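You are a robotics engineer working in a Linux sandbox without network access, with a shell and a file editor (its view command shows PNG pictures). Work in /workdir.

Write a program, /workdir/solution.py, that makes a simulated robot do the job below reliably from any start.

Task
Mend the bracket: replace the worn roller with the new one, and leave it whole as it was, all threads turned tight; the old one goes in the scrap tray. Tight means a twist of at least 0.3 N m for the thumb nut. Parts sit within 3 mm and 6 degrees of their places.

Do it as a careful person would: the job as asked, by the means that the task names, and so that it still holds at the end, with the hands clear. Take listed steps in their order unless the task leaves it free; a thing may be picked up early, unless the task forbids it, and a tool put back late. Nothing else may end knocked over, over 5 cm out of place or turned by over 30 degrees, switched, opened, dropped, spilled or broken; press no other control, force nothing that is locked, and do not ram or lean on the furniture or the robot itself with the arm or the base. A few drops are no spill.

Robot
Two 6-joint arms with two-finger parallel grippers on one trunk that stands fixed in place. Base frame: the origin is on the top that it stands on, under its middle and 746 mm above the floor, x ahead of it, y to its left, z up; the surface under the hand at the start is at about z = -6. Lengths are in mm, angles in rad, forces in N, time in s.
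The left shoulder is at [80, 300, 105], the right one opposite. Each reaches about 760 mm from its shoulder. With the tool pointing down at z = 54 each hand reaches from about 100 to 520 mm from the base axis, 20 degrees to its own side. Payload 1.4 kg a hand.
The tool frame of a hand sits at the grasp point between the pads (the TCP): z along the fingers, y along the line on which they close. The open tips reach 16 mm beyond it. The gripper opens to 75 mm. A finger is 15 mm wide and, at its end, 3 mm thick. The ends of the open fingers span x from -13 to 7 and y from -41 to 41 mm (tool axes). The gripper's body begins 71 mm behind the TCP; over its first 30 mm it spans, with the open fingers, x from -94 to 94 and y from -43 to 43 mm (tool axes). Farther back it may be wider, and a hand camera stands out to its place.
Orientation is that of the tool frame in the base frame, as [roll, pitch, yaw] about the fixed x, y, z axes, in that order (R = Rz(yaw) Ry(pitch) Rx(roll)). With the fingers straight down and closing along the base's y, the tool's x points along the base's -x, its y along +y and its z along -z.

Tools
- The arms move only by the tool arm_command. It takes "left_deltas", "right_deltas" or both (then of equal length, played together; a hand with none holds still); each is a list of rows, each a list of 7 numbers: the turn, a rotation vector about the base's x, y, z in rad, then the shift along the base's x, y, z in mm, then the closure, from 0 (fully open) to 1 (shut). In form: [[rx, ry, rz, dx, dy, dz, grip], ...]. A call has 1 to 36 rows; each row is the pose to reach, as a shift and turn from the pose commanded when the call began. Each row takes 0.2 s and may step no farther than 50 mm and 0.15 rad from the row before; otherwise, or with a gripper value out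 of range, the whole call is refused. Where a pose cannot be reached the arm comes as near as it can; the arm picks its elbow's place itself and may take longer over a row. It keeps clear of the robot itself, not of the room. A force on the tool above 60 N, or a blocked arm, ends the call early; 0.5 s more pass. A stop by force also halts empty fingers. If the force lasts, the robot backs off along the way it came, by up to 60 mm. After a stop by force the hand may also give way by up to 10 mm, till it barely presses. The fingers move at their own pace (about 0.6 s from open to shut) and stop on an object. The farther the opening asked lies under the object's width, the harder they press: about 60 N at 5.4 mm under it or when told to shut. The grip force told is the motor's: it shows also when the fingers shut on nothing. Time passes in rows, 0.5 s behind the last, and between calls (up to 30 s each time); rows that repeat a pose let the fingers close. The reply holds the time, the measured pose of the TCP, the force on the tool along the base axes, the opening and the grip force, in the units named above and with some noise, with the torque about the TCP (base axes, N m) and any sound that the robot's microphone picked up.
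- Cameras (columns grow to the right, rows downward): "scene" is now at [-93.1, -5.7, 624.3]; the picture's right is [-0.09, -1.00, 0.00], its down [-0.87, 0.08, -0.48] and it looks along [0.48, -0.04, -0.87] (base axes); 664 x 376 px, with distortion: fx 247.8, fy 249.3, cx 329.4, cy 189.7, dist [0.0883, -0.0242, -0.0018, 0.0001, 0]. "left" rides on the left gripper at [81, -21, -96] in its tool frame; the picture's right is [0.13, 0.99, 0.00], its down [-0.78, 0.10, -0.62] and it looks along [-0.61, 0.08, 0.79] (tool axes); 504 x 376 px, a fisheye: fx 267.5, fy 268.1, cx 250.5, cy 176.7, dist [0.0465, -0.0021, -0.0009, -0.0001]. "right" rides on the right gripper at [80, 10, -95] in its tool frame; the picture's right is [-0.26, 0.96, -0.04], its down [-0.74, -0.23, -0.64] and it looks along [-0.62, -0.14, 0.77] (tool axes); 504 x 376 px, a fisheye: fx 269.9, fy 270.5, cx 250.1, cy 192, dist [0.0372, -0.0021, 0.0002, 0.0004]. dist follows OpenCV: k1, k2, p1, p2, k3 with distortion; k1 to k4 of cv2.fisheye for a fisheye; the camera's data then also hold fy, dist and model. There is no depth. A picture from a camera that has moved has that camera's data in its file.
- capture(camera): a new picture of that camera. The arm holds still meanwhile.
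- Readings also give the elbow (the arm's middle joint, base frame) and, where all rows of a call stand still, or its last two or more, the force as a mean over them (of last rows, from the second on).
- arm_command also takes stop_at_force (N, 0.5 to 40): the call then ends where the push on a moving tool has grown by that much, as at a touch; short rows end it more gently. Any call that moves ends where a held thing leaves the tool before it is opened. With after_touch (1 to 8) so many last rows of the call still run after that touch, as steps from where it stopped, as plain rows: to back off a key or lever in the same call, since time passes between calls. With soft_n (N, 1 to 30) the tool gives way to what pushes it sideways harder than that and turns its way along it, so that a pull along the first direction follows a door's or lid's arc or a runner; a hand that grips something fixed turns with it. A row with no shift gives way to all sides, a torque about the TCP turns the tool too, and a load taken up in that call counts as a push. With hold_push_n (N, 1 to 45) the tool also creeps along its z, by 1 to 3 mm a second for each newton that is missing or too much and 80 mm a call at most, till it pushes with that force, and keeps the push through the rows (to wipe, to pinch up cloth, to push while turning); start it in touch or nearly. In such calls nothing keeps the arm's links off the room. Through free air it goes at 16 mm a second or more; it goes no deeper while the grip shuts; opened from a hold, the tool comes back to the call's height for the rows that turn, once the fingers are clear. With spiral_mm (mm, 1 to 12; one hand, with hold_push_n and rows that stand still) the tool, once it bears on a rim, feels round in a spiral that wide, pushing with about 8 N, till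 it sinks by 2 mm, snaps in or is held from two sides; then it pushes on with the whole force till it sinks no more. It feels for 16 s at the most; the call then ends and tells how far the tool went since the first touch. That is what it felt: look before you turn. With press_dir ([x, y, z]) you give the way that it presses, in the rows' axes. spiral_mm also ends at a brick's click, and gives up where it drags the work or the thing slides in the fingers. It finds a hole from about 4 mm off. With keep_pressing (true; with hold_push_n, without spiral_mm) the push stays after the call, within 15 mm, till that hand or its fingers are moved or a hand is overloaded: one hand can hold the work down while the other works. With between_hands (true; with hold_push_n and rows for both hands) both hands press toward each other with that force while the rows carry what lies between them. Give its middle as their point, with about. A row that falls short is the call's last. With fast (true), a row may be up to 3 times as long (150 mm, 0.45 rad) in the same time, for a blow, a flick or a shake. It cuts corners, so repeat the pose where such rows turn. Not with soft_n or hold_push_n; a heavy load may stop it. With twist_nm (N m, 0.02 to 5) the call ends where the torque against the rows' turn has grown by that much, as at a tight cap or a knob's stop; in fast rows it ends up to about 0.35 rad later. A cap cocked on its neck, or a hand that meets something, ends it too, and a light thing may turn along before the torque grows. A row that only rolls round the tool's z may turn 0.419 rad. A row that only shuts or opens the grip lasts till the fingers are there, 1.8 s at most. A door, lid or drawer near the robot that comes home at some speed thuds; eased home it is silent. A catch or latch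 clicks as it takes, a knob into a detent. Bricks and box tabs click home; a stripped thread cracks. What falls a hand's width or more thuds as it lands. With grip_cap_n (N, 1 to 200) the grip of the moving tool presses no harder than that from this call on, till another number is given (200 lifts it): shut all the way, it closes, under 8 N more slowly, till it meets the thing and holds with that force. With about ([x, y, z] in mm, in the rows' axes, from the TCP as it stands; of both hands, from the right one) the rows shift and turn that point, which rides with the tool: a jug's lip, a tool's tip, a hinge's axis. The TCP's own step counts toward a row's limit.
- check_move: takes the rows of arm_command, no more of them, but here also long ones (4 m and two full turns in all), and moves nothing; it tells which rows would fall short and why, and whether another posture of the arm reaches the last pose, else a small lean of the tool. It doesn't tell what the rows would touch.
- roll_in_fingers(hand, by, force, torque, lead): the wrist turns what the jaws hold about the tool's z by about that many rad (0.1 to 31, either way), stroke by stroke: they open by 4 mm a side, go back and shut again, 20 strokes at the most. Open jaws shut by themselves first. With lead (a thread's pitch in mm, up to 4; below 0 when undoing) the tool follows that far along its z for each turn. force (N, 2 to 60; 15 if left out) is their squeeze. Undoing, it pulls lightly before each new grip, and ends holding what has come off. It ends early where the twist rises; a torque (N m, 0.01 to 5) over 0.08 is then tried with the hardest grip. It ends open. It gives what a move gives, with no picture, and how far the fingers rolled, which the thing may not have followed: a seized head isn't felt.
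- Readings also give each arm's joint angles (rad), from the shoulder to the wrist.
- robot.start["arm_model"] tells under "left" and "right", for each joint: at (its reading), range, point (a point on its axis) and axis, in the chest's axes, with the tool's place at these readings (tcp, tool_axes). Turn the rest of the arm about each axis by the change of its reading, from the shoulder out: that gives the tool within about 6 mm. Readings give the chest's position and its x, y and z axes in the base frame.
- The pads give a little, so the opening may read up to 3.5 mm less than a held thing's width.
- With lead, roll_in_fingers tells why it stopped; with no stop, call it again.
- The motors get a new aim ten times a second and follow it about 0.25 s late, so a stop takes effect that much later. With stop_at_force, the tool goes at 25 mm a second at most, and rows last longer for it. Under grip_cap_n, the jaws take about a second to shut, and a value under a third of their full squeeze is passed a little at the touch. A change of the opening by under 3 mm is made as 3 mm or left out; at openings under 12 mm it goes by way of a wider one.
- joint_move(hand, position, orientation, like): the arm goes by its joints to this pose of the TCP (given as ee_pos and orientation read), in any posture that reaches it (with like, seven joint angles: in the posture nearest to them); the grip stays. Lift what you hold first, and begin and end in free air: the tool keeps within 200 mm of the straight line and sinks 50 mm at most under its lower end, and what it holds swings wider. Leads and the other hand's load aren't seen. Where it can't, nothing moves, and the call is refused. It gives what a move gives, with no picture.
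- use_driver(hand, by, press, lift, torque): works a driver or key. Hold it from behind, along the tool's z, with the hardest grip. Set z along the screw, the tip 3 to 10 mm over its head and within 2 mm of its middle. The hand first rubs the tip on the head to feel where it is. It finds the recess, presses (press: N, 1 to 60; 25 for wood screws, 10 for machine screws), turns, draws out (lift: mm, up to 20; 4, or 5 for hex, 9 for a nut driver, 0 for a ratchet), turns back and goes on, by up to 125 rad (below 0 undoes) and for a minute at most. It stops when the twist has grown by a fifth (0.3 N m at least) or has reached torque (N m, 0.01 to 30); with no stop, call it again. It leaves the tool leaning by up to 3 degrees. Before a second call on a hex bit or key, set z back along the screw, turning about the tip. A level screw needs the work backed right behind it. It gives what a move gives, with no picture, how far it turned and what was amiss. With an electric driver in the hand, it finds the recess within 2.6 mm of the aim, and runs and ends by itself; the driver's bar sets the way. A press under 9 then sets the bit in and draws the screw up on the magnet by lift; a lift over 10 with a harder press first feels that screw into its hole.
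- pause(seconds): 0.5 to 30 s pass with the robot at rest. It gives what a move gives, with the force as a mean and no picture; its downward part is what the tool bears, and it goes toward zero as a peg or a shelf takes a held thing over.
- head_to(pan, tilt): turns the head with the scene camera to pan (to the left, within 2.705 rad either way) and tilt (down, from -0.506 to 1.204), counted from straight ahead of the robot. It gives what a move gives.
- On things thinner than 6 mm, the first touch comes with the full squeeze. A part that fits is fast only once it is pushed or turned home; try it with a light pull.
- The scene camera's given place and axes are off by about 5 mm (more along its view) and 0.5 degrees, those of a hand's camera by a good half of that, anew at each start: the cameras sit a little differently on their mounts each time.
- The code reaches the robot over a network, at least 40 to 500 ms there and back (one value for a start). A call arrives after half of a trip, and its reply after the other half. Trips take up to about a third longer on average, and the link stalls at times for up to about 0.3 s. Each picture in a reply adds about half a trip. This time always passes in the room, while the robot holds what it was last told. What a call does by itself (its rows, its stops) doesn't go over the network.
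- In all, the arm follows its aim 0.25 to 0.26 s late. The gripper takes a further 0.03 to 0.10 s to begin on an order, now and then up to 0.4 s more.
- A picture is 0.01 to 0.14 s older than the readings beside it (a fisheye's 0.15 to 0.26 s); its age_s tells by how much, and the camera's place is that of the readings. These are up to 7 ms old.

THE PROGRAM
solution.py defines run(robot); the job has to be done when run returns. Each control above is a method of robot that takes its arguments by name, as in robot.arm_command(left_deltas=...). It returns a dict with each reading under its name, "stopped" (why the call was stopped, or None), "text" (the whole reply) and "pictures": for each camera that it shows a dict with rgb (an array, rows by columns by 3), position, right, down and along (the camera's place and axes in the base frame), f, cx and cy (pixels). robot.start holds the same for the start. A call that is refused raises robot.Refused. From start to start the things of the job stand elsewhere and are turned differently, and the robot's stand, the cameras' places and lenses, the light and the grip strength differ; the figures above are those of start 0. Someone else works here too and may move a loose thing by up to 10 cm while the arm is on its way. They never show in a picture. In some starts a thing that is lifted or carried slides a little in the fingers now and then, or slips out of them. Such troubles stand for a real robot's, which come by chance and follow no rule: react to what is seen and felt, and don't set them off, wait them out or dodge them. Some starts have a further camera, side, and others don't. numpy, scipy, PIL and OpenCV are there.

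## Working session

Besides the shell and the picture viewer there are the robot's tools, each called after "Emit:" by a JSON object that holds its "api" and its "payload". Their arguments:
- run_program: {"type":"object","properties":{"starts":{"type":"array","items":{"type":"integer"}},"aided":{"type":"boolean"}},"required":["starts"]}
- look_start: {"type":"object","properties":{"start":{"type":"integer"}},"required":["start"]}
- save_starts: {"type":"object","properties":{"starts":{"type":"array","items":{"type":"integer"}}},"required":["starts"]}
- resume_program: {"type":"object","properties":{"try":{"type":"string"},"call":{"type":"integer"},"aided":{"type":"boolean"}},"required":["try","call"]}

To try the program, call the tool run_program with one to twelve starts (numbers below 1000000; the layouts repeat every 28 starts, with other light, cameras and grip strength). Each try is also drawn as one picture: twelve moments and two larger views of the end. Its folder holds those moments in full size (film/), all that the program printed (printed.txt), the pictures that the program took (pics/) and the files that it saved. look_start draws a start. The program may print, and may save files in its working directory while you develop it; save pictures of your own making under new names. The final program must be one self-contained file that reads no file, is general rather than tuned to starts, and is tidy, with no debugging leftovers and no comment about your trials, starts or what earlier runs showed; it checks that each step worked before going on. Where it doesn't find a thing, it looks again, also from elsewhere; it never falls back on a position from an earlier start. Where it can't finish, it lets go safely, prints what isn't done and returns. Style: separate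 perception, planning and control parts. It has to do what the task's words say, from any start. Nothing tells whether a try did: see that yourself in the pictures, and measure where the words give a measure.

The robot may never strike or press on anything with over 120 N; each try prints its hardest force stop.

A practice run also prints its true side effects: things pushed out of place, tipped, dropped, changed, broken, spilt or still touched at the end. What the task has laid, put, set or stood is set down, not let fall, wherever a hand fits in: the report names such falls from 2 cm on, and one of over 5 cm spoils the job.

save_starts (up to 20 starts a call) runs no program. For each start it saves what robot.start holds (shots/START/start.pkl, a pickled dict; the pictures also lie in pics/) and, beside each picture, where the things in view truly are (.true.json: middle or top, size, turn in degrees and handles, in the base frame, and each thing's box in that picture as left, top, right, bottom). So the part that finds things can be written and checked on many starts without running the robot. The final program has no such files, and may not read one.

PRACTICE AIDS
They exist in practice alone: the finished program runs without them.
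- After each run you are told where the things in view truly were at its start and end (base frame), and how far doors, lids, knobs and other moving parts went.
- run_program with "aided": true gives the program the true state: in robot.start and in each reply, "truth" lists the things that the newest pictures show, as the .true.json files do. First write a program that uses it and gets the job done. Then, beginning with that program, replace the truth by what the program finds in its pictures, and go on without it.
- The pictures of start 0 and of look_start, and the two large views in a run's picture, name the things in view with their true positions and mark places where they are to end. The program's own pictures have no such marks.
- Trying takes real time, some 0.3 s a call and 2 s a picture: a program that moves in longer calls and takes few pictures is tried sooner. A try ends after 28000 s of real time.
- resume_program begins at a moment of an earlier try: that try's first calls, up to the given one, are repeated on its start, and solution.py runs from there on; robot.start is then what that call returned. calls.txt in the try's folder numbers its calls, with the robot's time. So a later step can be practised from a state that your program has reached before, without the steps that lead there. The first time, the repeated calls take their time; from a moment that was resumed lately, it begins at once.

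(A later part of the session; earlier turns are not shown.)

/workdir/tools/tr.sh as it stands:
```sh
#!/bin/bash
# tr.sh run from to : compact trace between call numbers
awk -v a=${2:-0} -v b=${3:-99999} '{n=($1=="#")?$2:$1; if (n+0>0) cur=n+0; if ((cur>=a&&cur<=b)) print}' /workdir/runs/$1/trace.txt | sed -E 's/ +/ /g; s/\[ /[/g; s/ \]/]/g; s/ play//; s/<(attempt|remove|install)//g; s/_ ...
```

```bash
cd /workdir && sed -n 420,604p src/n_job.py; cat src/m_arm.py
```

```text
        climb = THREAD_PITCH * scene.size / (2 * np.pi)
        rise, drag = min(self.height_of(nut) - SEATS[NUT], THREAD_LENGTH) * scene.size, [0.05]
        for _ in range(int(MOST_TURNS * np.pi / sweep)):
            angle = -sweep - wrap(heading_of(arm.goal) - facing)
            rise = max(rise + climb * angle, UNSEATED)
            if self.turn_nut(nut, angle, 0.13 if rise > 1.2 else 0.07, twist_nm=0.2):
                self.bear_down()
                self.regrip_nut(nut, rise, facing + 0.6, lean, FIRM_SQUEEZE)
                if self.tighten(nut, np.median(drag)):
                    return self.release(nut, rise=UNSEATED)
            drag.append(arm.twist)
            self.regrip_nut(nut, rise, facing + sweep, lean, NUT.squeeze if rise > UNSEATED else FIRM_SQUEEZE)
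        raise Trouble("a thumb nut doesn't get tight")

    def tighten(self, nut, drag):
        """Twists a held nut till it resists with the wanted torque beyond the wrist's own drag."""
        arm, felt = self.worker, [0.0, 0.0]
        for _ in range(40):
            self.turn_nut(nut, -0.03)
            felt.append(arm.twist - drag)
            if np.mean(felt[-3:]) > NUT_TORQUE:
                return True
        return False


# ======================================================================================
# Control: the job
# ======================================================================================

ATTEMPTS = 8


class Job(Handler):
    """The steps of the repair. Each can be begun again from whatever state a mishap has left."""

    def get_bearings(self):
        scene = self.scene
        start_photos = list(scene.fixed_photos(scene.robot.start["pictures"]))
        if not any(map(scene.find_bracket, itertools.chain(start_photos, self.look_around()))):
            raise Trouble("the bracket can't be found")
        self.worker, self.helper = self.planner.worker_and_helper()
        self.make_way(self.worker)
        photos = []
        for tool in self.planner.bracket_views(self.worker):
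            self.worker.travel(tool, FULL_OPENING)
            photos += filter(None, [scene.look_at_bracket(self.worker, (0.01, 15, 50))])
        if len(photos) < 3:
            raise Trouble("the hand camera doesn't show the bracket")
        self.post = scene.name_rollers(photos)
        photos = list(map(scene.chart_table, photos + start_photos))
        photos += itertools.islice(self.look_around(), 3 + 2 * len(scene.fixed_cameras))
        scene.tray = next((tray for tray in map(find_tray, photos[::-1]) if tray is not None), None)
        roller = scene.parts[ROLLER, self.post]
        if not any(scene.spot(roller, photo) for photo in photos[::-1]):
            self.search(roller)
        for arm in self.arms:
            arm.swing_radius = self.planner.swing_radius(arm)

    def track_down(self, part):
        """Frees the hands of other things and finds a part that has got lost; it may be on its post."""
        for arm in self.arms:
            if arm.load not in (None, part):
                self.lay_aside(arm.load)
        if self.scene.pose(part) is None and norm((part.last_at - self.scene.seat(part)[:3, 3])[:2]) < 100:
            self.look_at_post(part)
        if self.scene.pose(part) is None:
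            self.search(part)

    def remove(self, part):
        self.track_down(part)
        if part.rise is not None:
            {NUT: self.unscrew, RING: self.pull_off_ring}.get(part.kind, self.take_off)(part)
        elif not part.holder:
            self.fetch(self.worker, part, self.scene.on_bracket(part.post, HOVER))
        self.lay_aside(part)

    def put_on_post(self, part):
        """Gets a part, that is held or already on its post, as far down as it slides."""
        if part.holder:
            self.line_up(part)
        else:
            self.reach_down_to(part, self.planner.post_grasp(self.worker, part))
            self.grip(self.worker, part)
        self.slide_down(part, SEATS[part.kind] + THREAD_LENGTH * (part.kind is NUT))

    def install(self, part):
        self.track_down(part)
        if part.rise is None:
            self.fetch(self.worker, part, self.scene.on_bracket(part.post, HOVER))
            self.worker.sounds = ""
        if part.kind is NUT:
            with self.plate_held(part) as strokes:
                self.put_on_post(part)
                self.screw_on(part, *strokes)
        else:
            self.put_on_post(part)
            self.release(part, rise=UNSEATED)
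        if part.kind is RING and not self.press_on_ring(part):
            self.take_off(part)  # its faces look alike, but it only snaps on one way up
            self.lay_aside(part)
            part.pose = part.pose @ pose_of(UP * RING.height * self.scene.size, (np.pi, 0, 0))
            raise Trouble("the retaining ring doesn't snap on this way up")
        self.look_at_post(part)
        if not part.seated:
            raise Trouble(f"the {part.name} isn't on its seat")

    def build_up(self, parts):
        for part in parts:
            if not part.seated:
                self.install(part)

    def locate_tray(self):
        self.scene.tray = next((tray for tray in map(find_tray, self.look_around()) if tray is not None), None)
        if self.scene.tray is None:
            raise Trouble("the scrap tray can't be found")

    def lay_in_tray(self, part):
        scene = self.scene
        arm = min(self.arms, key=lambda arm: norm(scene.tray[:3, 3] - arm.foot))
        self.fetch(arm, part, raised(scene.tray, TRAY_FLOOR))
        for _ in range(3):
            self.make_way(arm)
            pose = self.planner.setting(arm, part.kind, inv(part.grip), raised(scene.tray, TRAY_FLOOR))[0]
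            arm.travel(arm.overhead(pose @ inv(part.grip)))
            if not scene.spot_tray(scene.photo(arm)):
                self.go_to_rest(arm)
                self.locate_tray()
            elif norm((scene.tray - pose)[:2, 3]) < 25:
                pose[:2, 3] = scene.tray[:2, 3]
                arm.move(arm.overhead(pose @ inv(part.grip)))
                return self.set_down(part, pose)
        raise Trouble("the scrap tray isn't where it was seen")

    def scrap(self, part):
        if self.scene.tray is None:
            self.locate_tray()
        self.track_down(part)
        if part.rise is not None:
            self.take_off(part)
        if not self.scene.in_tray(part):
            self.lay_in_tray(part)
        if not self.scene.in_tray(part):
            raise Trouble(f"the {part.name} isn't in the scrap tray")

    def withdraw(self):
        for arm in self.arms:
            self.go_to_rest(arm)

    def steps(self):
        """What is to be done after a first look: pairs of words and an action."""
        parts = self.scene.parts
        stack = [parts[kind, post] for kind in (NUT, BUSH) for post in (-POST_X, POST_X)]
        stack += [parts[IDLER, 0], parts[BRACE, 0], parts[SPACER, self.post], parts[RING, self.post]]
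        steps = [(f"take off the {part.name}", functools.partial(self.remove, part)) for part in stack]
        steps += [("scrap the worn roller", functools.partial(self.scrap, parts[WORN_ROLLER, self.post]))]
        stack = [parts[ROLLER, self.post]] + stack[::-1]
        steps += [(f"fit the {part.name}", functools.partial(self.build_up, stack[:number + 1]))
                  for number, part in enumerate(stack)]
        return steps + [("take the hands clear", self.withdraw)]

    def attempt(self, words, action):
        for _ in range(ATTEMPTS):
            try:
                action()
                return True
            except (Trouble, self.scene.robot.Refused) as trouble:
                print(f"While trying to {words}: {trouble}")
        return False

    def give_up(self, undone):
        print("Not done:", "; ".join(undone))
        for arm in self.arms:
            self.attempt("lay down what is held", lambda: arm.load and self.lay_aside(arm.load))
        self.attempt("take the hands clear", self.withdraw)


def run(robot):
    job = Job(robot)
    if not job.attempt("find the things", job.get_bearings):
        return job.give_up(["the whole repair"])
    steps = job.steps()
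    for number, (words, action) in enumerate(steps):
        if not job.attempt(words, action):
            return job.give_up([words for words, _ in steps[number:]])
    print("The roller is replaced and both thumb nuts are tight.")
# ======================================================================================
# Control: one arm
# ======================================================================================

class Arm:
    """Moves one hand to true poses and keeps track of what its motors were last told."""

    ROW_SHIFT, ROW_TURN, ROWS = 40.0, 0.14, 36
    JOINT_MARGIN = 0.025
    STIFFNESS = np.array([80.0, 80.0, 80.0, 10.0, 10.0, 5.0])  # N m / rad

    def __init__(self, robot, side, calibration):
        self.robot, self.side, self.calibration = robot, side, calibration
        self.chain = calibration.chains[side]
        self.foot = self.chain.foot
        self.stated_mount = inv(self.chain.rest_tool) @ stated_pose(robot.start["pictures"][side])
        self._read(robot.start)
        self.aim, self.asked_opening = self.angles, self.opening
        self.goal, self.trim, self.usual_trim = self.tool, np.zeros(6), np.zeros(6)
        self.rest, self.swing_radius = drawn_in(self, 0.0), DRAWN_IN
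        self.load, self.sounds, self.other = None, "", None
        self.fell_short = self.aim_is_unsure = False

    def _read(self, reply):
        def reading(name):
            return reply[f"{self.side}_{name}"]
        pose = pose_of(reading("ee_pos"), Rotation.from_euler("xyz", reading("orientation")).as_rotvec())
        coarse = np.array(reading("joint angles"))[JOINTS]
        fine = self.chain.inverse(pose, coarse)
        self.angles = coarse if fine is None else fine
        self.opening, self.squeeze, self.twist = reading("opening"), reading("grip_force"), reading("torque")[2]

    @property
    def tool(self):
        return self.calibration.tool(self.side, self.angles)

    @property
    def is_crowded(self):
        return gap_between(self.balls(), self.other.balls()) < 100

    def picture(self):
        picture = self.robot.capture(camera=self.side)["pictures"][self.side]
        self.angles = self.chain.inverse(stated_pose(picture) @ inv(self.stated_mount), self.angles)
        return picture

    def reach(self, tool):
        """Joint readings for a true tool pose, leant outward about the fingertips as far as the wrist needs."""
        axis = np.cross(along(bearing(tips_of(tool) - self.foot)), UP)
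        lean, angles = 0.0, None
        while lean < 1.3:
            angles = self.calibration.angles_for(self.side, turned(tool, axis * lean, tips_of(tool)), angles)
            excess = 0.3 if angles is None else angles[3] - self.chain.limits[3, 1] + self.JOINT_MARGIN
            if excess < 0.003:
                return angles
            lean += excess / 3
        raise Trouble("a pose is out of the arm's reach")

    def misfit(self, tool):
        """By how much a pose would take a joint too near to its limit."""
        angles = self.calibration.angles_for(self.side, tool)
        return 9.0 if angles is None else max(0.0, 2 * self.JOINT_MARGIN - self.chain.slack(angles))

    def _accepts(self, tools, others=()):
        try:
            rows = self._rows(map(self.reach, tools))
            rows.update(self.other._rows(map(self.other.reach, others)) if others else {})
        except Trouble:
            return False
        return "every row is in reach" in self.robot.check_move(**rows)["text"]

    def route(self, start, end):
        """A few poses on the way that the hand travels from a start to above an end."""
        return [start] + self.arc(self.overhead(start), self.overhead(end))[::-4][::-1]

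    def may_go(self, *tools):
        """Whether the robot takes these poses, and the way to them, to be clear of itself."""
        return self._accepts(self.route(self.goal, tools[0]) + list(tools))

    def may_go_beside(self, rest, tools, other_tool):
        """The same, once the other hand has gone to a pose while this one waits at a rest."""
        first = self.other.route(self.other.goal, other_tool) + [other_tool]
        then = self.route(rest, tools[0]) + tools
        return self._accepts([rest] * len(first) + then, first + [other_tool] * len(then))

    def balls(self, tool=None, opening=None):
        """Centres and radii of balls that cover the hand and the arm, as they are or with the tool at a pose."""
        angles = self.angles if tool is None else self.reach(tool)
        centres, radii = hand_balls(opening or self.opening, self.calibration.mounts[self.side])
        pivots = self.chain.forward(angles)[1]
        links = np.vstack([np.linspace(a, b, 9) for a, b in zip(pivots[:3], pivots[1:])])
        return (np.vstack([apply(self.calibration.tool(self.side, angles), centres), links]),
                np.r_[radii, np.full(len(links), 42.0)])

    def _rows(self, steps):
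        origin, rows, last = self.chain.forward(self.aim)[0], [], np.zeros(3)
        closure = float(np.clip(1 - self.asked_opening / FULL_OPENING, 0, 1))
        for angles in steps:
            pose = self.chain.forward(angles)[0]
            turn = turn_between(origin, pose)
            last = turn * (1 - 2 * np.pi / norm(turn)) if norm(turn - last) > np.pi else turn
            rows.append(np.r_[last, (pose - origin)[:3, 3], closure].tolist())
        return {f"{self.side}_deltas": rows}

    def _steps(self, stops, pace):
        """Joint readings, one for each row, that lead through the stops."""
        steps = [self.aim]
        for angles in stops:
            for count in itertools.count(1):
                between = np.linspace(steps[-1], angles, count + 1)
                poses = [self.chain.forward(a)[0] for a in between]
                moves = np.array([six_of(inv(a) @ b) for a, b in zip(poses, poses[1:])]).reshape(-1, 2, 3)
                if (norm(moves, axis=2) / pace <= [self.ROW_SHIFT, self.ROW_TURN]).all():
                    break
            steps += list(between[1:])
        return steps[1:]

    def _command(self, steps, options):
        """Makes one call of the robot, and tells why it was stopped."""
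        reply = self.robot.arm_command(**self._rows(steps), **options)
        self._read(reply)
        self.other._read(reply)
        self.calibration.arm_moved(self.side)
        self.sounds += "".join(line for line in reply["text"].splitlines() if line.startswith("heard"))
        self.aim, self.fell_short, part = steps[-1], "out of reach" in reply["text"], self.load
        if reply["stopped"]:  # both hands are now commanded to where they were, still under load, at the stop
            for arm in (self, self.other):
                arm.aim, arm.aim_is_unsure = arm.angles, True
        if part and (self.squeeze < 0.35 or self.opening < part.span * self.calibration.size - 7):
            self.goal = self.tool
            part.lose(self.tool @ part.grip)
            self.let_go()
            raise Trouble(f"the {part.name} slipped out of the fingers")
        return reply["stopped"] or ""

    def play(self, stops, **options):
        """Goes through a list of joint readings. Tells whether a twist ended it."""
        steps = list(np.clip(stops, *self.chain.limits.T))
        while steps:
            steps = self._steps(steps, 2.2 if options.get("fast") else 1)
            stop, done = self._command(steps[:self.ROWS], options), self.ROWS
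            if "left the tool" in stop:  # this is also told of a soft part that only gives way
                done = max(1, int(re.search(r"\d+", stop)[0]) - 1)
            elif stop:
                self.goal = self.tool
                if "twist" in stop or "torque" in stop:
                    return True
                raise Trouble(f"the {self.side} arm was {stop}")
            steps = steps[done:]
        return False

    def follow(self, tools, opening=None, **options):
        self.asked_opening = self.asked_opening if opening is None else opening
        stops = [self.reach(pose_of(self.trim[:3]) @ turned(tool, self.trim[3:], tips_of(tool))) for tool in tools]
        self.goal = tools[-1]
        twisted = self.play(stops, **options)
        if self.fell_short and np.abs(self.aim - self.angles).max() > 0.08:
            self.goal = self.tool
            self.play([self.angles])
            raise Trouble(f"the {self.side} arm falls short of its goal")
        return twisted

    @staticmethod
    def line(start, end, step):
        shift, turn = tips_of(end) - tips_of(start), turn_between(start, end)
        count = int(max(norm(shift) / step, norm(turn) / 0.12)) + 1
        return [pose_of(shift * share) @ turned(start, turn * share, tips_of(start))
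                for share in np.linspace(0, 1, count + 1)[1:]]

    def arc(self, start, end):
        """A way round the arm's foot, drawn in for a wide swing, that keeps the wrist's roll in its range."""
        def polar(tool):
            tips = tips_of(tool) - self.foot
            swing, heading = bearing(tips), heading_of(tool)
            slant = rotation(-UP * swing) @ turn_between(hand_pose(tips, heading), tool)
            return np.r_[norm(tips[:2]), swing, tips[2], wrap(heading - swing), slant]
        corners = [polar(start), polar(end)]
        if abs(corners[1][1] - corners[0][1]) > 0.45:
            radius = max(self.swing_radius, 240 * bool(self.load and not self.load.kind.is_round))
            corners[1:1] = [np.r_[min(corner[0], radius), corner[1:4], corner[4:] / 3] for corner in corners]
        tools = []
        for first, last in zip(corners, corners[1:]):
            change = last - first
            count = np.ceil(max(norm(change[:3] * [1, max(first[0], last[0]), 1]) / 28,
                                norm([change[1] + change[3], *change[4:]]) / 0.125))
            for radius, swing, height, roll, *slant in np.linspace(first, last, int(count) + 1)[1:]:
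                tips = self.foot + along(swing) * radius + UP * height
                tools.append(turned(hand_pose(tips, swing + roll), rotation(UP * swing) @ slant, tips))
        return tools

    def move(self, tool, step=10.0, opening=None):
        """Goes straight to a pose, by about step mm a row."""
        self.trim = (self.trim + self.usual_trim) / 2
        self.follow(self.line(self.goal, tool, step), opening)

    def overhead(self, tool):
        """The pose straight above this one at which the hand and its load pass over the bracket."""
        lowest = tips_of(tool)[2]
        if self.load:
            lowest = min(lowest, apply(tool @ self.load.grip, self.load.kind.hull * self.calibration.size)[:, 2].min())
        return raised(tool, max(0.0, CARRY - lowest))

    def travel(self, tool, opening=None):
        """Goes up, across and down to a pose."""
        up, over = self.overhead(self.goal), self.overhead(tool)
        if self.aim_is_unsure:  # in free air the hand rests where it is commanded
            self.follow(self.line(self.goal, up, 20) + [up])
            self.aim, self.usual_trim, self.aim_is_unsure = self.angles, np.zeros(6), False
        elif opening is not None and (up - self.goal)[2, 3] > 30:
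            self.move(up, 20)
        self.trim = self.usual_trim
        self.follow(self.line(self.goal, up, 20) + self.arc(up, over) + self.line(over, tool, 18) + [tool], opening)
        if not self.load and self.aim[3] > max(self.angles[3] + 0.03, self.chain.limits[3, 1] - 0.05):
            self.chain.limits[3, 1] = max(self.angles[3] + 0.005, 1.4)  # the wrist has met its stop early
        self.settle(8.0)

    def settle(self, tolerance, lever=0.0):
        """Trims the command till the hand rests near its goal. A lever makes its attitude count as well."""
        goal = self.calibration.tool(self.side, self.reach(self.goal))
        limit = np.array([4, 4, 6, 0.02, 0.02, 0.02])
        for last in (False, False, False, True):
            miss = np.r_[tips_of(goal) - tips_of(self.tool), turn_between(self.tool, goal)]
            self.usual_trim = 0.8 * self.usual_trim + 0.2 * np.clip(self.trim + miss, -limit, limit)
            if last or norm(miss * [1, 1, 0.8, lever / 3, lever / 3, lever]) < tolerance:
                break
            self.trim = np.clip(self.trim + 0.7 * miss, -2 * limit, 2 * limit)
            self.follow([self.goal])
        if norm(miss[:3]) > 10:
            self.goal, self.aim_is_unsure = self.tool, True
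            raise Trouble(f"something is in the {self.side} hand's way")

    def lead_for(self, force, torque=(0, 0, 0)):
        """How far the motors' aim must lead the soft joints for the fingertips to exert a force and a torque."""
        tool, pivots, axes = self.chain.forward(self.angles)
        return (axes * (np.cross(tips_of(tool) - pivots, force) / 1000 + torque)).sum(1) / self.STIFFNESS

    def shut(self, squeeze, opening):
        self.asked_opening = max(0.0, opening)
        self.play([self.aim], grip_cap_n=squeeze)

    def open(self, opening):
        self.asked_opening = opening
        self.play([self.aim])

    def let_go(self):
        part, self.load = self.load, None
        part.holder = None
        self.open(part.span + 12)
```

Emit:
{"api": "resume_program", "payload": {"try": "030_start231", "call": 335}}

```text
start 231: the program ran to its end; ended at 798 s after 73 calls; force stops 0; side effects: none; picture: runs/032_start231/film.png
truly, at the start (base frame, mm): bracket plate middle [361.0, -207.0, 49.0], turned -103.0 degrees; new roller middle [277.0, -486.0, 8.0], turned 16.0 degrees; roller middle [340.0, -296.0, 31.0], turned -103.0 degrees; axle brace middle [361.0, -207.0, 71.0], turned -103.0 degrees; idler arm middle [372.0, -159.0, 89.0], turned -103.0 degrees; damping bush middle [381.0, -119.0, 84.0], turned -103.0 degrees; retaining ring middle [381.0, -118.0, 47.0], turned -103.0 degrees; retaining ring middle [340.0, -296.0, 47.0], turned -103.0 degrees; thumb nut middle [381.0, -118.0, 99.0], turned 122.0 degrees; thumb nut middle [340.0, -296.0, 98.0], turned -103.0 degrees; worn roller middle [381.0, -118.0, 31.0], turned -103.0 degrees; scrap top [493.0, 143.0, 0.0], turned -102.0 degrees; scrap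 tray middle [493.0, 143.0, 11.0], turned -102.0 degrees; leaflet middle [642.0, -199.0, 122.0], turned -93.0 degrees
truly, at the end (base frame, mm): bracket plate middle [361.0, -207.0, 49.0], turned -103.0 degrees; new roller middle [277.0, -486.0, 8.0], turned 16.0 degrees; roller middle [341.0, -295.0, 31.0], turned -103.0 degrees; nylon spacer middle [341.0, -296.0, 56.0], turned -104.0 degrees; axle brace middle [361.0, -207.0, 71.0], turned -103.0 degrees; idler arm middle [178.0, -429.0, 13.0], turned 134.0 degrees; damping bush middle [251.0, -418.0, 1.0], turned 168.0 degrees; damping bush middle [322.0, -441.0, 1.0], turned -118.0 degrees; retaining ring middle [382.0, -119.0, 47.0], turned -103.0 degrees; retaining ring middle [340.0, -296.0, 47.0], turned -103.0 degrees; thumb nut middle [300.0, -395.0, 6.0], turned -173.0 degrees; thumb nut middle [225.0, -378.0, 6.0], turned 174.0 degrees; worn roller middle [381.0, -119.0, 31.0], turned -103.0 degrees; scrap top [493.0, 143.0, 0.0], turned -102.0 degrees; scrap tray middle [493.0, 143.0, 11.0], turned -102.0 degrees
While trying to take off the idler arm: something is in the right hand's way
While trying to take off the idler arm: something is in the right hand's way
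While trying to take off the idler arm: the idler arm slipped out of the fingers
['== step 4 take off the idler arm call 317 t 0 size 0.9564 br']
real 212 cpu 86
```

```bash
cd /workdir && W=170 tools/tr.sh 032_start231 0 1000 | head -120; cat runs/032_start231/printed.txt
```

```text
== step 4 take off the idler arm call 317 t 0 size 0.9564 bracket [361.24 -205.42 -103.03]
 337 [travel<look_from<look_at] r tips [172.5 -38.2 139.1] F [-0.6, 0.0, 0.1] Tz 0.02 g 0.0 o 37.4
 338 [travel<look_from<look_at] r tips [170.7 -58.3 145.5] F [0.4, 0.4, 0.0] Tz 0.01 g 0.1 o 75.0
 339 match [fit<fits] n=119 q=0.35 [1.1 2.8 -0.6 0.1 0. 3.1]
 339 match [fit<fits] n=88 q=0.40 [2.4 2. -0.4 0.1 -0.2 5.3]
 339 match [fit<fits] n=85 q=0.40 [3.2 0.4 0.1 0.1 -0.3 -8.4]
 339 match [fit<fits] n=122 q=0.27 [2.9 -1.6 0.2 -0.1 -0.2 -0.6]
 339 match [fit<fits] n=123 q=0.29 [2. -2.4 -0.1 -0.2 -0.1 1.4]
 339 match [fit<fits] n=105 q=0.33 [0.5 -3.1 -0.3 -0.2 -0.1 -0.]
 339 match [fit<fits] n=119 q=0.34 [-2. -3.1 0.3 -0.2 0. 5.6]
 339 match [fit<fits] n=123 q=0.30 [-2.6 -1.9 -0.7 -0.2 0.1 0.2]
 339 match [fit<fits] n=113 q=0.31 [-3.3 0. 0.4 0. 0.2 -2.3]
 339 match [fit<fits] n=108 q=0.31 [-2.9 1.1 -1.1 0. 0.2 -1.9]
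 339 match [fit<fits] n=102 q=0.40 [-2. 2.4 -1.3 0.2 0.1 8.9]
 339 match [fit<fits] n=102 q=0.35 [-0.5 3.1 -0.4 0.2 0.1 1.4]
 339 match [fit<fits] n=138 q=0.27 [-17.4 8.6 -0.7 -0.1 -0. 0.7]
 339 match [fit<fits] n=109 q=0.21 [-20.4 -22.5 1. 0.1 0.1 0.]
 339 match [fit<fits] n=68 q=0.32 [-28.9 -9.3 1.1 0.1 -0. 0.]
 339 match [fit<fits] n=77 q=0.46 [8.9 16.4 -1.6 -0. 0.1 2.6]
 339 match [fit<fits] n=70 q=0.49 [15.9 9.8 -1.3 0. 0.1 0.]
 339 match [fit<fits] n=73 q=0.47 [19. 1. -1. 0.1 0. 0.]
 339 match [fit<fits] n=93 q=0.27 [12.1 -6.9 -1.9 0.1 -0.1 -0.]
 339 match [fit<fits] n=137 q=0.29 [-16. -9.8 -1.3 -0. -0.1 12.]
 339 match [fit<fits] n=139 q=0.26 [-17.9 -0.7 -1. -0.1 0. -17.7]
 339 match [fit<fits] n=119 q=0.59 [-3.4 -1. -10.2 -26.3 6.3 -3.]
 339 match [fit<fits] n=89 q=0.37 [0.2 4.8 -10.2 -5.2 -1. 3.4]
 339 match [fit<fits] n=113 q=0.37 [5.1 -0.6 -3. -30.6 15.5 -29.7]
 339 match [fit<fits] n=120 q=0.32 [3.9 -1.4 -2.5 9.2 5.1 -2.]
 339 match [fit<fits] n=126 q=0.34 [3. -3.6 -1. 11.8 17.3 -22.3]
 339 match [fit<fits] n=118 q=0.37 [3.3 -8.1 -1.9 -1.7 -10.9 27.9]
 339 match [fit<fits] n=118 q=0.45 [-0.7 -1.6 -2. 38.2 -9.2 21.2]
 339 match [fit<fits] n=122 q=0.46 [-2.9 -0.3 -1.2 35. -17.5 -0.9]
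 339 match [fit<fits] n=124 q=0.28 [-6.8 -1.3 -2.7 26.6 -16.4 -14.3]
 339 match [fit<fits] n=105 q=0.45 [-9. -0.3 -2.6 -14.8 2.7 2.4]
 339 match [fit<fits] n=103 q=0.34 [-4.6 -0.1 -10. -1.2 2.1 5.6]
 339 match [fit<fits] n=103 q=0.39 [-1.1 2.5 -4. 13.1 -1.3 4.3]
 339 match [fit<fits] n=124 q=0.38 [-0.4 10.7 -3.4 -18.3 2.1 26.1]
 339 match [fit<fits] n=127 q=0.39 [4.1 10.4 -7.3 -20.3 11.1 -4.3]
 339 match [fit<fits] n=79 q=0.33 [1.7 6.4 -15.9 -19. 2.5 15.1]
 339 match [fit<fits] n=132 q=0.27 [3.3 1.2 -6.3 -36.7 3.3 -2.7]
 339 match [fit<fits] n=104 q=0.35 [1.7 -0.4 -12.4 -23.9 -3.9 49.6]
 339 match [fit<fits] n=117 q=0.59 [3.2 -2.6 -9.5 -3.9 2.2 26.6]
 339 match [fit<fits] n=119 q=0.59 [1.3 -3.9 -9.7 -5.1 -15.8 13.9]
 339 match [fit<fits] n=118 q=0.61 [-0.7 -4. -9.6 -10.2 -17.4 -12.7]
 339 match [fit<fits] n=119 q=0.60 [-3.1 -2.8 -9.2 -14.3 -14.9 -42.1]
 339 match [fit<fits] n=107 q=0.34 [-6.8 -2. -9.5 -44.9 -6.6 -25.8]
 339 match [fit<fits] n=127 q=0.32 [-0.7 3.5 -1. -45.5 1.5 -11.4]
 339 match [fit<fits] n=105 q=0.25 [-3.1 2.9 -4.8 -36.4 3. 17.6]
 339 match [fit<fits] n=136 q=0.88 [-1.4 3.7 -9.1 3.5 6. -4.7]
 339 match [fit<fits] n=135 q=0.87 [0.9 3.6 -9.2 5.1 4.9 -34.5]
 339 match [fit<fits] n=136 q=0.39 [4.1 1.4 -7.1 13. 14.7 -39.]
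 339 match [fit<fits] n=109 q=0.32 [6.2 2.9 -12.3 31.3 1.9 -10.4]
 339 match [fit<fits] n=129 q=0.26 [4.2 -10.1 -6.9 52.1 4.3 -24.8]
 339 match [fit<fits] n=115 q=0.32 [-1.5 -8.5 3. 23.2 1.5 -3.4]
 339 match [fit<fits] n=130 q=0.27 [3. -4.5 -13.6 -18.6 -7.3 -8.1]
 339 match [fit<fits] n=120 q=0.35 [-2.5 -5.9 -11.3 64.4 -5.4 22.8]
 339 match [fit<fits] n=133 q=0.31 [-7.1 -6. -4.2 27.2 8.6 10.5]
 339 match [fit<fits] n=113 q=0.35 [-5.6 -3.2 -10.2 26.1 -5.5 -1.7]
 339 match [fit<fits] n=92 q=0.33 [-2. 2.3 -15.9 14.6 1.2 20.]
 339 match [fit<fits] n=136 q=0.88 [-3. 2.5 -9.1 1.9 6.8 25.1]
 339 match [fit<fits] n=140 q=0.38 [2.2 -4. 7.8 -4.8 -3.1 0.8]
 339 match [fit<fits] n=131 q=0.33 [1.6 -0.7 -1.5 -13.3 -2.3 -10.9]
 339 match [fit<fits] n=96 q=0.28 [2.2 2.5 -7.9 -10.5 -1.8 -9.8]
 339 match [fit<fits] n=77 q=0.50 [1.9 -2.4 -9.4 -9.4 0.5 -11.8]
 339 match [fit<fits] n=114 q=0.32 [-0.5 -1.9 -3.5 -34.5 0. 43.2]
 339 match [fit<fits] n=104 q=0.36 [-1.8 -2. 2.6 7.7 1. 38.9]
 339 match [fit<fits] n=105 q=0.34 [-2.1 -0.3 2.5 7.5 -0.7 9.]
 339 match [fit<fits] n=107 q=0.35 [0.7 -3.4 -10. 16. 12.8 -6.2]
 339 match [fit<fits] n=112 q=0.20 [-3.5 1.1 -10.6 -0.9 1. -4.2]
 339 match [fit<fits] n=112 q=0.28 [-17.5 -11.9 7.3 4.7 4.2 28.7]
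 339 match [fit<fits] n=110 q=0.30 [-1.6 5.2 3. 18.4 3.2 2.2]
 339 match [fit<fits] n=134 q=0.35 [-1. -4.4 4.4 -5. 1. 11.9]
 339 match [fit<fits] n=117 q=0.44 [1.8 -1.3 6.9 4.8 -1.4 -3.9]
 339 match [fit<fits] n=116 q=0.39 [1.3 -2.3 8.5 5.7 3. -33.4]
 339 match [fit<fits] n=109 q=0.29 [1.8 0.2 -7.4 -29.2 -2.4 16.2]
 339 match [fit<fits] n=109 q=0.29 [1.7 -0.6 -7.6 -30.5 3. -13.1]
 339 match [fit<fits] n=91 q=0.22 [2.5 -0.1 -7.2 -11.6 -1.5 20.]
 339 match [fit<fits] n=131 q=0.30 [15.8 1.5 5.6 7. -0.4 0.7]
 339 match [fit<fits] n=136 q=0.38 [-2.3 4.1 7.8 1. -4.2 -2.7]
 339 match [fit<fits] n=133 q=0.28 [-1.8 0.6 -1.8 14.1 -7.3 -19.3]
 339 match [fit<fits] n=132 q=0.30 [-2. 1.1 -1.3 -3.4 6.6 5.1]
 339 match [fit<fits] n=138 q=0.26 [-8. -10.8 10.9 5.6 2.5 -9.6]
 339 match [fit<fits] n=99 q=0.66 [-1.5 4. -1.3 46.8 0.5 43.2]
 339 match [fit<fits] n=135 q=0.81 [-0.2 3.8 -1.9 39.7 14.4 25.7]
 339 match [fit<fits] n=89 q=0.33 [0.8 1.1 -14.1 -46.5 1. -0.9]
 339 match [fit<fits] n=77 q=0.37 [1.7 3. -11.3 5.8 -1.3 3.]
 339 match [fit<fits] n=63 q=0.34 [1.3 -0. -3.4 -0.2 -4.3 2.9]
 339 match [fit<fits] n=99 q=0.27 [19.9 16.4 -0.5 -34.3 0.5 4.5]
 339 match [fit<fits] n=112 q=0.23 [0.3 -1.9 -3.4 -6.4 1.3 -26.4]
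 339 match [fit<fits] n=111 q=0.34 [2.6 0.5 -6.5 -6.6 2.1 33.]
 339 match [fit<fits] n=115 q=0.35 [0.3 -4.4 -1.8 -8.6 9.3 -2.8]
 339 match [fit<fits] n=114 q=0.33 [1.7 -0.8 -5.4 -2.7 4.2 -25.7]
 339 match [fit<fits] n=114 q=0.26 [-4.3 0.4 1.9 -5.1 -1.1 30.5]
 339 match [fit<fits] n=123 q=0.27 [-22.6 -9.2 12.8 -13.2 10.7 -2.4]
 339 match [fit<fits] n=87 q=0.33 [-3.6 1.1 -13.2 27.9 6. 26.7]
 339 match [fit<fits] n=113 q=0.30 [-0.4 2.9 1.5 17.9 4.2 -0.2]
 339 match [fit<fits] n=89 q=0.29 [-5. -0.3 1.1 -13.2 1.7 10.1]
 339 match [fit<fits] n=112 q=0.42 [6.1 -0.5 -7.8 24.2 10.5 10.]
 339 match [fit<fits] n=124 q=0.38 [2.9 -2.7 -0.4 12.8 -0.9 -5.]
 339 match [fit<fits] n=139 q=0.24 [3.6 -5.3 0.7 6.2 0.1 -8.8]
 339 match [fit<fits] n=143 q=0.18 [8.7 -2.1 2.9 -28. 0.8 3.9]
 339 match [fit<fits] n=144 q=0.25 [-4.4 22.5 -12.9 -19.9 4.2 26.1]
 339 match [fit<fits] n=140 q=0.28 [3.7 26.8 -20.6 -20. 0.3 0.8]
 339 match [fit<fits] n=95 q=0.27 [-7.5 -4.7 1.5 -12.3 3.1 18.1]
 339 match [fit<fits] n=98 q=0.53 [1.8 3.3 1.4 -10.8 0.9 1.1]
 339 match [fit<fits] n=142 q=0.29 [-8.4 -4.4 -9. -15.9 -0.3 1.3]
 339 match [fit<fits] n=137 q=0.33 [-5.8 0.6 -9.2 -16.8 -4. 24.6]
 339 match [fit<fits] n=137 q=0.31 [-4.1 6. -6.1 -18.9 -1.1 6.1]
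 339 match [fit<fits] n=137 q=0.31 [0.3 9.8 -4.6 -22.4 2.7 -18.4]
 339 match [fit<fits] n=125 q=0.34 [11.1 -0.2 -10.6 -11.3 0. -0.6]
 339 match [fit<fits] n=86 q=0.40 [-2. 0.2 1.9 -23.4 -0.6 2.5]
 339 match [fit<fits] n=122 q=0.25 [-2.3 10.4 -9.5 -15.9 2.6 -3.1]
 339 match [fit<fits] n=101 q=0.27 [-15.7 -20.5 -1.3 -13.2 -1.2 16.6]
 339 match [fit<fits] n=110 q=0.30 [8.8 5.2 -13. 4.2 16.7 -0.]
 339 match [fit<fits] n=75 q=0.41 [12.4 2.3 -12.6 20.7 3.2 0.]
 339 match [fit<fits] n=69 q=0.35 [9. -0.1 -4.7 26.8 5. -0.]
 339 match [fit<fits] n=64 q=0.47 [12.4 1.4 -7.2 24.2 -2.7 -0.]
 339 match [fit<fits] n=108 q=0.33 [17.5 -10.1 -0.9 24.4 -7.2 -0.]
 339 match [fit<fits] n=127 q=0.28 [-10.4 0.6 -8.1 -19.5 -3.6 -4.1]
 339 match [fit<fits] n=132 q=0.17 [-8.6 1.6 -6.9 -23.5 -1.4 0.]
While trying to take off the idler arm: something is in the right hand's way
While trying to take off the idler arm: something is in the right hand's way
While trying to take off the idler arm: the idler arm slipped out of the fingers
['== step 4 take off the idler arm call 317 t 0 size 0.9564 br']
real 212 cpu 86
```

View /workdir/runs/032_start231/film.png

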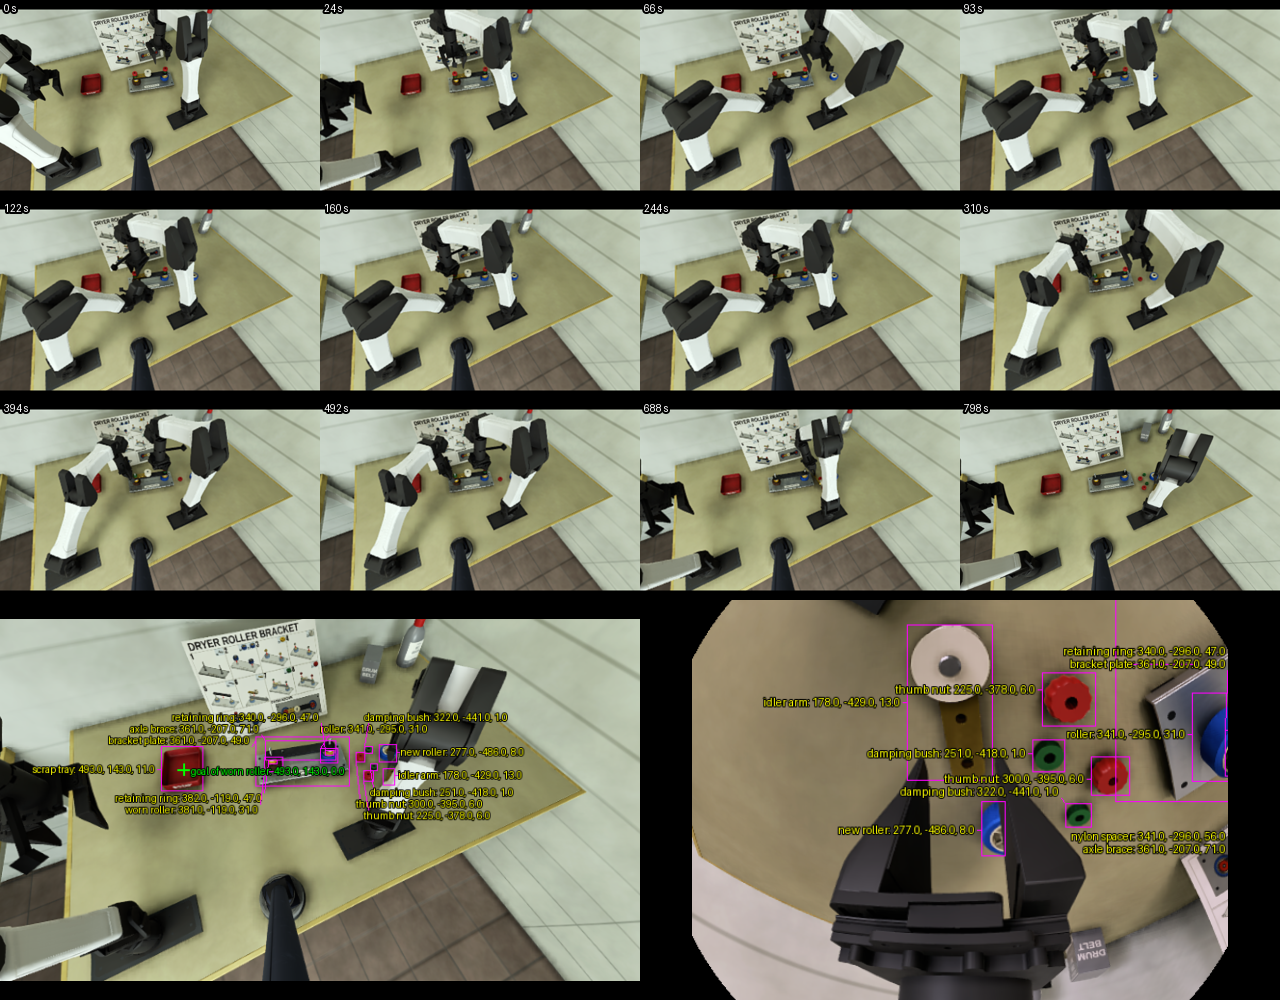

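```bash
cd /workdir && W=150 tools/tr.sh 032_start231 0 1000 | grep -v ' match ' | head -120
```

```text
== step 4 take off the idler arm call 317 t 0 size 0.9564 bracket [361.24 -205.42 -103.03]
 337 [travel<look_from<look_at] r tips [172.5 -38.2 139.1] F [-0.6, 0.0, 0.1] Tz 0.02 g 0.0 o 37.4
 338 [travel<look_from<look_at] r tips [170.7 -58.3 145.5] F [0.4, 0.4, 0.0] Tz 0.01 g 0.1 o 75.0
 339 spot idler arm True [250.2 -357.9 7.7]
 341 [travel<look_from<look_at] r tips [172.6 -27.4 146.6] F [-0.6, 0.8, -1.6] Tz 0.0 g 0.0 o 75.0
 342 spot thumb nut True [296.5 -390.7 -1.3]
 342 spot bush True [322.4 -438.7 0.8]
 342 spot thumb nut True [225.7 -376. -2.]
 342 spot bush True [251.8 -415.1 0.]
 344 [travel<pick_up<pick_up_somehow] r tips [169.3 11.8 89.7] F [-0.6, 0.8, 1.0] Tz -0.02 g 0.0 o 75.0
 345 spot idler arm True [250. -360.1 8.2]
 346 [move<pick_up<pick_up_somehow] r tips [168.1 13.2 34.4] F [-0.4, -0.1, 1.0] Tz 0.03 g 0.0 o 22.1
 347 spot idler arm True [250.6 -359.3 8.6]
 348 [move<pick_up<pick_up_somehow] r tips [166.3 13. 33.2] F [-2.2, 0.3, -0.5] Tz 0.03 g 0.1 o 22.1
 349 [move<pick_up<pick_up_somehow] r tips [168.8 13.4 18.9] F [0.3, 0.3, 0.8] Tz -0.01 g 0.1 o 22.1
 350 [settle<grip<pick_up] r tips [171.2 12.7 16.3] F [-0.6, 1.7, 0.8] Tz 0.0 g 0.0 o 22.1
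 351 [shut<grip<pick_up] r tips [174.1 11.6 20.5] F [-0.4, -0.1, 1.3] Tz -0.01 g 55.2 o 7.7
 352 [move<pick_up<pick_up_somehow] r tips [168.3 19.9 24.1] F [0.8, -0.2, -4.1] Tz 0.05 g 54.8 o 7.7 part [165.4 26.5 16.9 170.9 -10.1 15.4]
 355 [travel<lay_aside<fetch] r tips [-131.9 -200.1 122.] F [-0.1, 1.8, -2.3] Tz -0.01 g 54.9 o 7.5 part [-134. -207.2 115. -136. -170.3 113.]
 356 [settle<travel<lay_aside] r tips [-139.5 -197.9 132.9] F [0.2, -0.8, -4.2] Tz 0.03 g 54.5 o 7.5 part [-141.8 -204.8 125.7 -143.9 -167.8 125.]
 357 [settle<travel<lay_aside] r tips [-141.4 -196.1 132.9] F [-0.4, -1.1, -4.1] Tz 0.01 g 55.9 o 7.5 part [-143.8 -202.9 125.7 -145.7 -165.9 125.1]
 358 [settle<travel<lay_aside] r tips [-142.2 -194.8 132.4] F [-0.2, 0.0, -3.4] Tz -0.02 g 55.1 o 7.5 part [-144.6 -201.6 125.3 -146.5 -164.7 124.6]
While trying to take off the idler arm: something is in the right hand's way
 360 [travel<lay_aside] r tips [-143.2 -195.7 137.3] F [-0.2, -1.4, -4.0] Tz 0.04 g 54.5 o 7.5 part [-145.3 -202.6 130.1 -147.2 -165.6 129.]
 362 [travel<lay_aside] r tips [402.5 -72.5 149.9] F [-0.2, -0.8, -4.4] Tz 0.01 g 55.0 o 7.5 part [398.5 -66.5 142.7 430.3 -85.5 143.1]
 363 [settle<travel<lay_aside] r tips [409.9 -75.6 148.4] F [-0.2, 0.8, -3.6] Tz -0.05 g 54.7 o 7.5 part [405.8 -69.6 141.3 437.5 -88.9 141.3]
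 364 [settle<travel<lay_aside] r tips [409.9 -75.2 148.9] F [-0.7, -1.0, -4.5] Tz -0.02 g 54.9 o 7.5 part [405.9 -69.2 141.7 437.6 -88.3 141.7]
 365 [settle<travel<lay_aside] r tips [410.5 -75.5 149.7] F [0.6, -0.9, -4.7] Tz 0.0 g 55.1 o 7.5 part [406.5 -69.5 142.6 438.2 -88.6 142.6]
 367 [move<set_down<lay_aside] r tips [405.7 -77.7 37.4] F [-1.2, 1.3, -1.9] Tz 0.01 g 55.1 o 7.5 part [401.7 -71.6 30.3 433.4 -90.7 30.3]
 368 gauge True r tips [406. -77.5 37.3] F [-1.2, 1.3, -1.9] Tz 0.01 g 55.1 o 7.5 part [405.6 -72.5 31.3 437.3 -91.5 31.6]
 369 [move<set_down<lay_aside] r tips [401.2 -78.4 25.4] F [0.5, 0.1, -3.5] Tz 0.01 g 54.9 o 7.5 part [400.7 -73.6 19.3 432.4 -92.7 19.4]
 370 [settle<set_down<lay_aside] r tips [402.6 -75.4 21.1] F [-1.1, 0.8, -2.8] Tz 0.04 g 55.4 o 7.5 part [402.1 -70.7 14.9 433.8 -89.6 14.9]
 371 [settle<set_down<lay_aside] r tips [403.5 -74.5 22.] F [-0.7, 0.9, -2.8] Tz -0.02 g 55.1 o 7.5 part [402.9 -69.8 15.8 434.7 -88.8 15.8]
 372 [settle<set_down<lay_aside] r tips [404.1 -74.5 22.4] F [0.3, 1.1, -2.0] Tz -0.01 g 54.8 o 7.5 part [403.5 -69.8 16.3 435.2 -88.9 16.3]
While trying to take off the idler arm: something is in the right hand's way
 # 374 arm_command ['stopped in row 8 (right hand): the held thing left the tool; the commanded pose is now the measured one']
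 375 [open<let_go<_command] r tips [403.5 -67.5 171.5] F [-0.3, -0.4, -0.5] Tz 0.01 g 0.0 o 20.0
While trying to take off the idler arm: the idler arm slipped out of the fingers
 377 [travel<look_from<look_at] r tips [410.9 -67.3 170.4] F [-0.7, 0.0, 0.1] Tz 0.0 g 0.0 o 20.0
 378 [travel<look_from<look_at] r tips [466. -121. 146.9] F [-0.1, 0.6, -0.2] Tz 0.01 g 0.1 o 74.7
 379 spot idler arm True [252.2 -591.8 0.4]
 381 [travel<look_from<look_at] r tips [360. 14.1 145.1] F [0.5, -0.1, 0.9] Tz 0.03 g 0.1 o 74.7
 382 spot new roller True [281.8 -481.8 -0.1]
 384 [travel<pick_up<fetch] r tips [371.5 31.5 77.2] F [-0.5, -0.2, 0.1] Tz 0.02 g 0.1 o 74.7
 385 spot idler arm True [250.3 -591.4 1.2]
 386 [move<pick_up<fetch] r tips [370.9 27. 20.6] F [-0.6, 0.4, -0.3] Tz -0.02 g 0.0 o 39.7
 387 [settle<pick_up<fetch] r tips [370.7 27.4 16.9] F [-1.4, 0.9, 0.4] Tz 0.01 g 0.0 o 39.7
 388 spot idler arm True [249.3 -592.1 1.5]
 389 [move<pick_up<fetch] r tips [371.2 27.8 17.8] F [-0.2, -0.5, -0.1] Tz -0.02 g 0.1 o 39.7
 390 [move<pick_up<fetch] r tips [372.3 30. 6.1] F [-1.0, 0.0, 0.1] Tz -0.04 g 0.1 o 39.7
 391 [settle<grip<pick_up] r tips [371.4 28.2 4.1] F [0.3, 0.1, -0.2] Tz 0.0 g 0.1 o 39.7
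 392 [settle<grip<pick_up] r tips [371.9 28.9 3.8] F [0.1, 0.4, 0.4] Tz 0.04 g 0.0 o 39.7
 393 [settle<grip<pick_up] r tips [372.2 28.1 3.9] F [0.0, -0.2, -0.3] Tz -0.01 g 0.1 o 39.7
 394 [shut<grip<pick_up] r tips [371.9 27.9 3.7] F [0.6, 0.7, 0.6] Tz 0.02 g 54.7 o 24.6
 395 [move<pick_up<fetch] r tips [368.2 26.4 12.2] F [0.6, 0.0, -4.8] Tz 0.0 g 55.3 o 24.6 part [351.1 44.4 10.2 376.5 17.5 10.]
 397 [travel<lay_aside] r tips [280.3 -113.2 131.1] F [0.2, -0.8, -3.6] Tz 0.01 g 54.6 o 24.6 part [293.9 -92.4 129.2 273.6 -123.4 128.8]
 399 [move<set_down<lay_aside] r tips [279.4 -112.3 17.4] F [0.0, -0.2, -2.9] Tz 0.01 g 54.9 o 24.6 part [293.1 -91.5 15.6 272.8 -122.5 15.1]
 400 gauge True r tips [279.4 -112.7 17.8] F [0.0, -0.2, -2.9] Tz 0.01 g 54.9 o 24.6 part [292.9 -92.1 15.7 272.7 -123.1 15.3]
 401 [move<set_down<lay_aside] r tips [279.1 -113.6 6.7] F [-0.4, 1.2, -3.1] Tz -0.04 g 54.8 o 24.6 part [292.6 -93.1 4.5 272.3 -124. 4.2]
 402 [settle<set_down<lay_aside] r tips [277.3 -115.3 8.5] F [1.1, -0.3, -3.3] Tz 0.02 g 55.2 o 24.6 part [290.8 -94.8 6.3 270.5 -125.7 6.]
 403 [settle<set_down<lay_aside] r tips [277.1 -116.8 8.5] F [0.5, 0.1, -3.2] Tz 0.01 g 54.8 o 24.6 part [290.6 -96.3 6.1 270.3 -127.3 6.2]
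 404 [move<set_down<lay_aside] r tips [277.8 -116. 1.5] F [0.8, -0.2, 0.8] Tz -0.03 g 54.6 o 24.6 part [291.4 -95.5 -0.8 271. -126.4 -0.9]
 405 [move<set_down<lay_aside] r tips [277.4 -116.4 1.7] F [-0.6, 1.3, 0.6] Tz 0.01 g 54.8 o 24.6 part [290.9 -95.9 -0.6 270.6 -126.9 -0.6]
 406 [open<let_go<release] r tips [276.5 -118.4 2.2] F [0.0, 0.0, 0.5] Tz 0.01 g 0.0 o 37.6
 407 [move<set_down<lay_aside] r tips [275.6 -120.2 47.8] F [0.3, 0.0, -1.5] Tz -0.01 g 0.0 o 37.6
 408 spot idler arm True [146.3 -390.5 -0.2]
```

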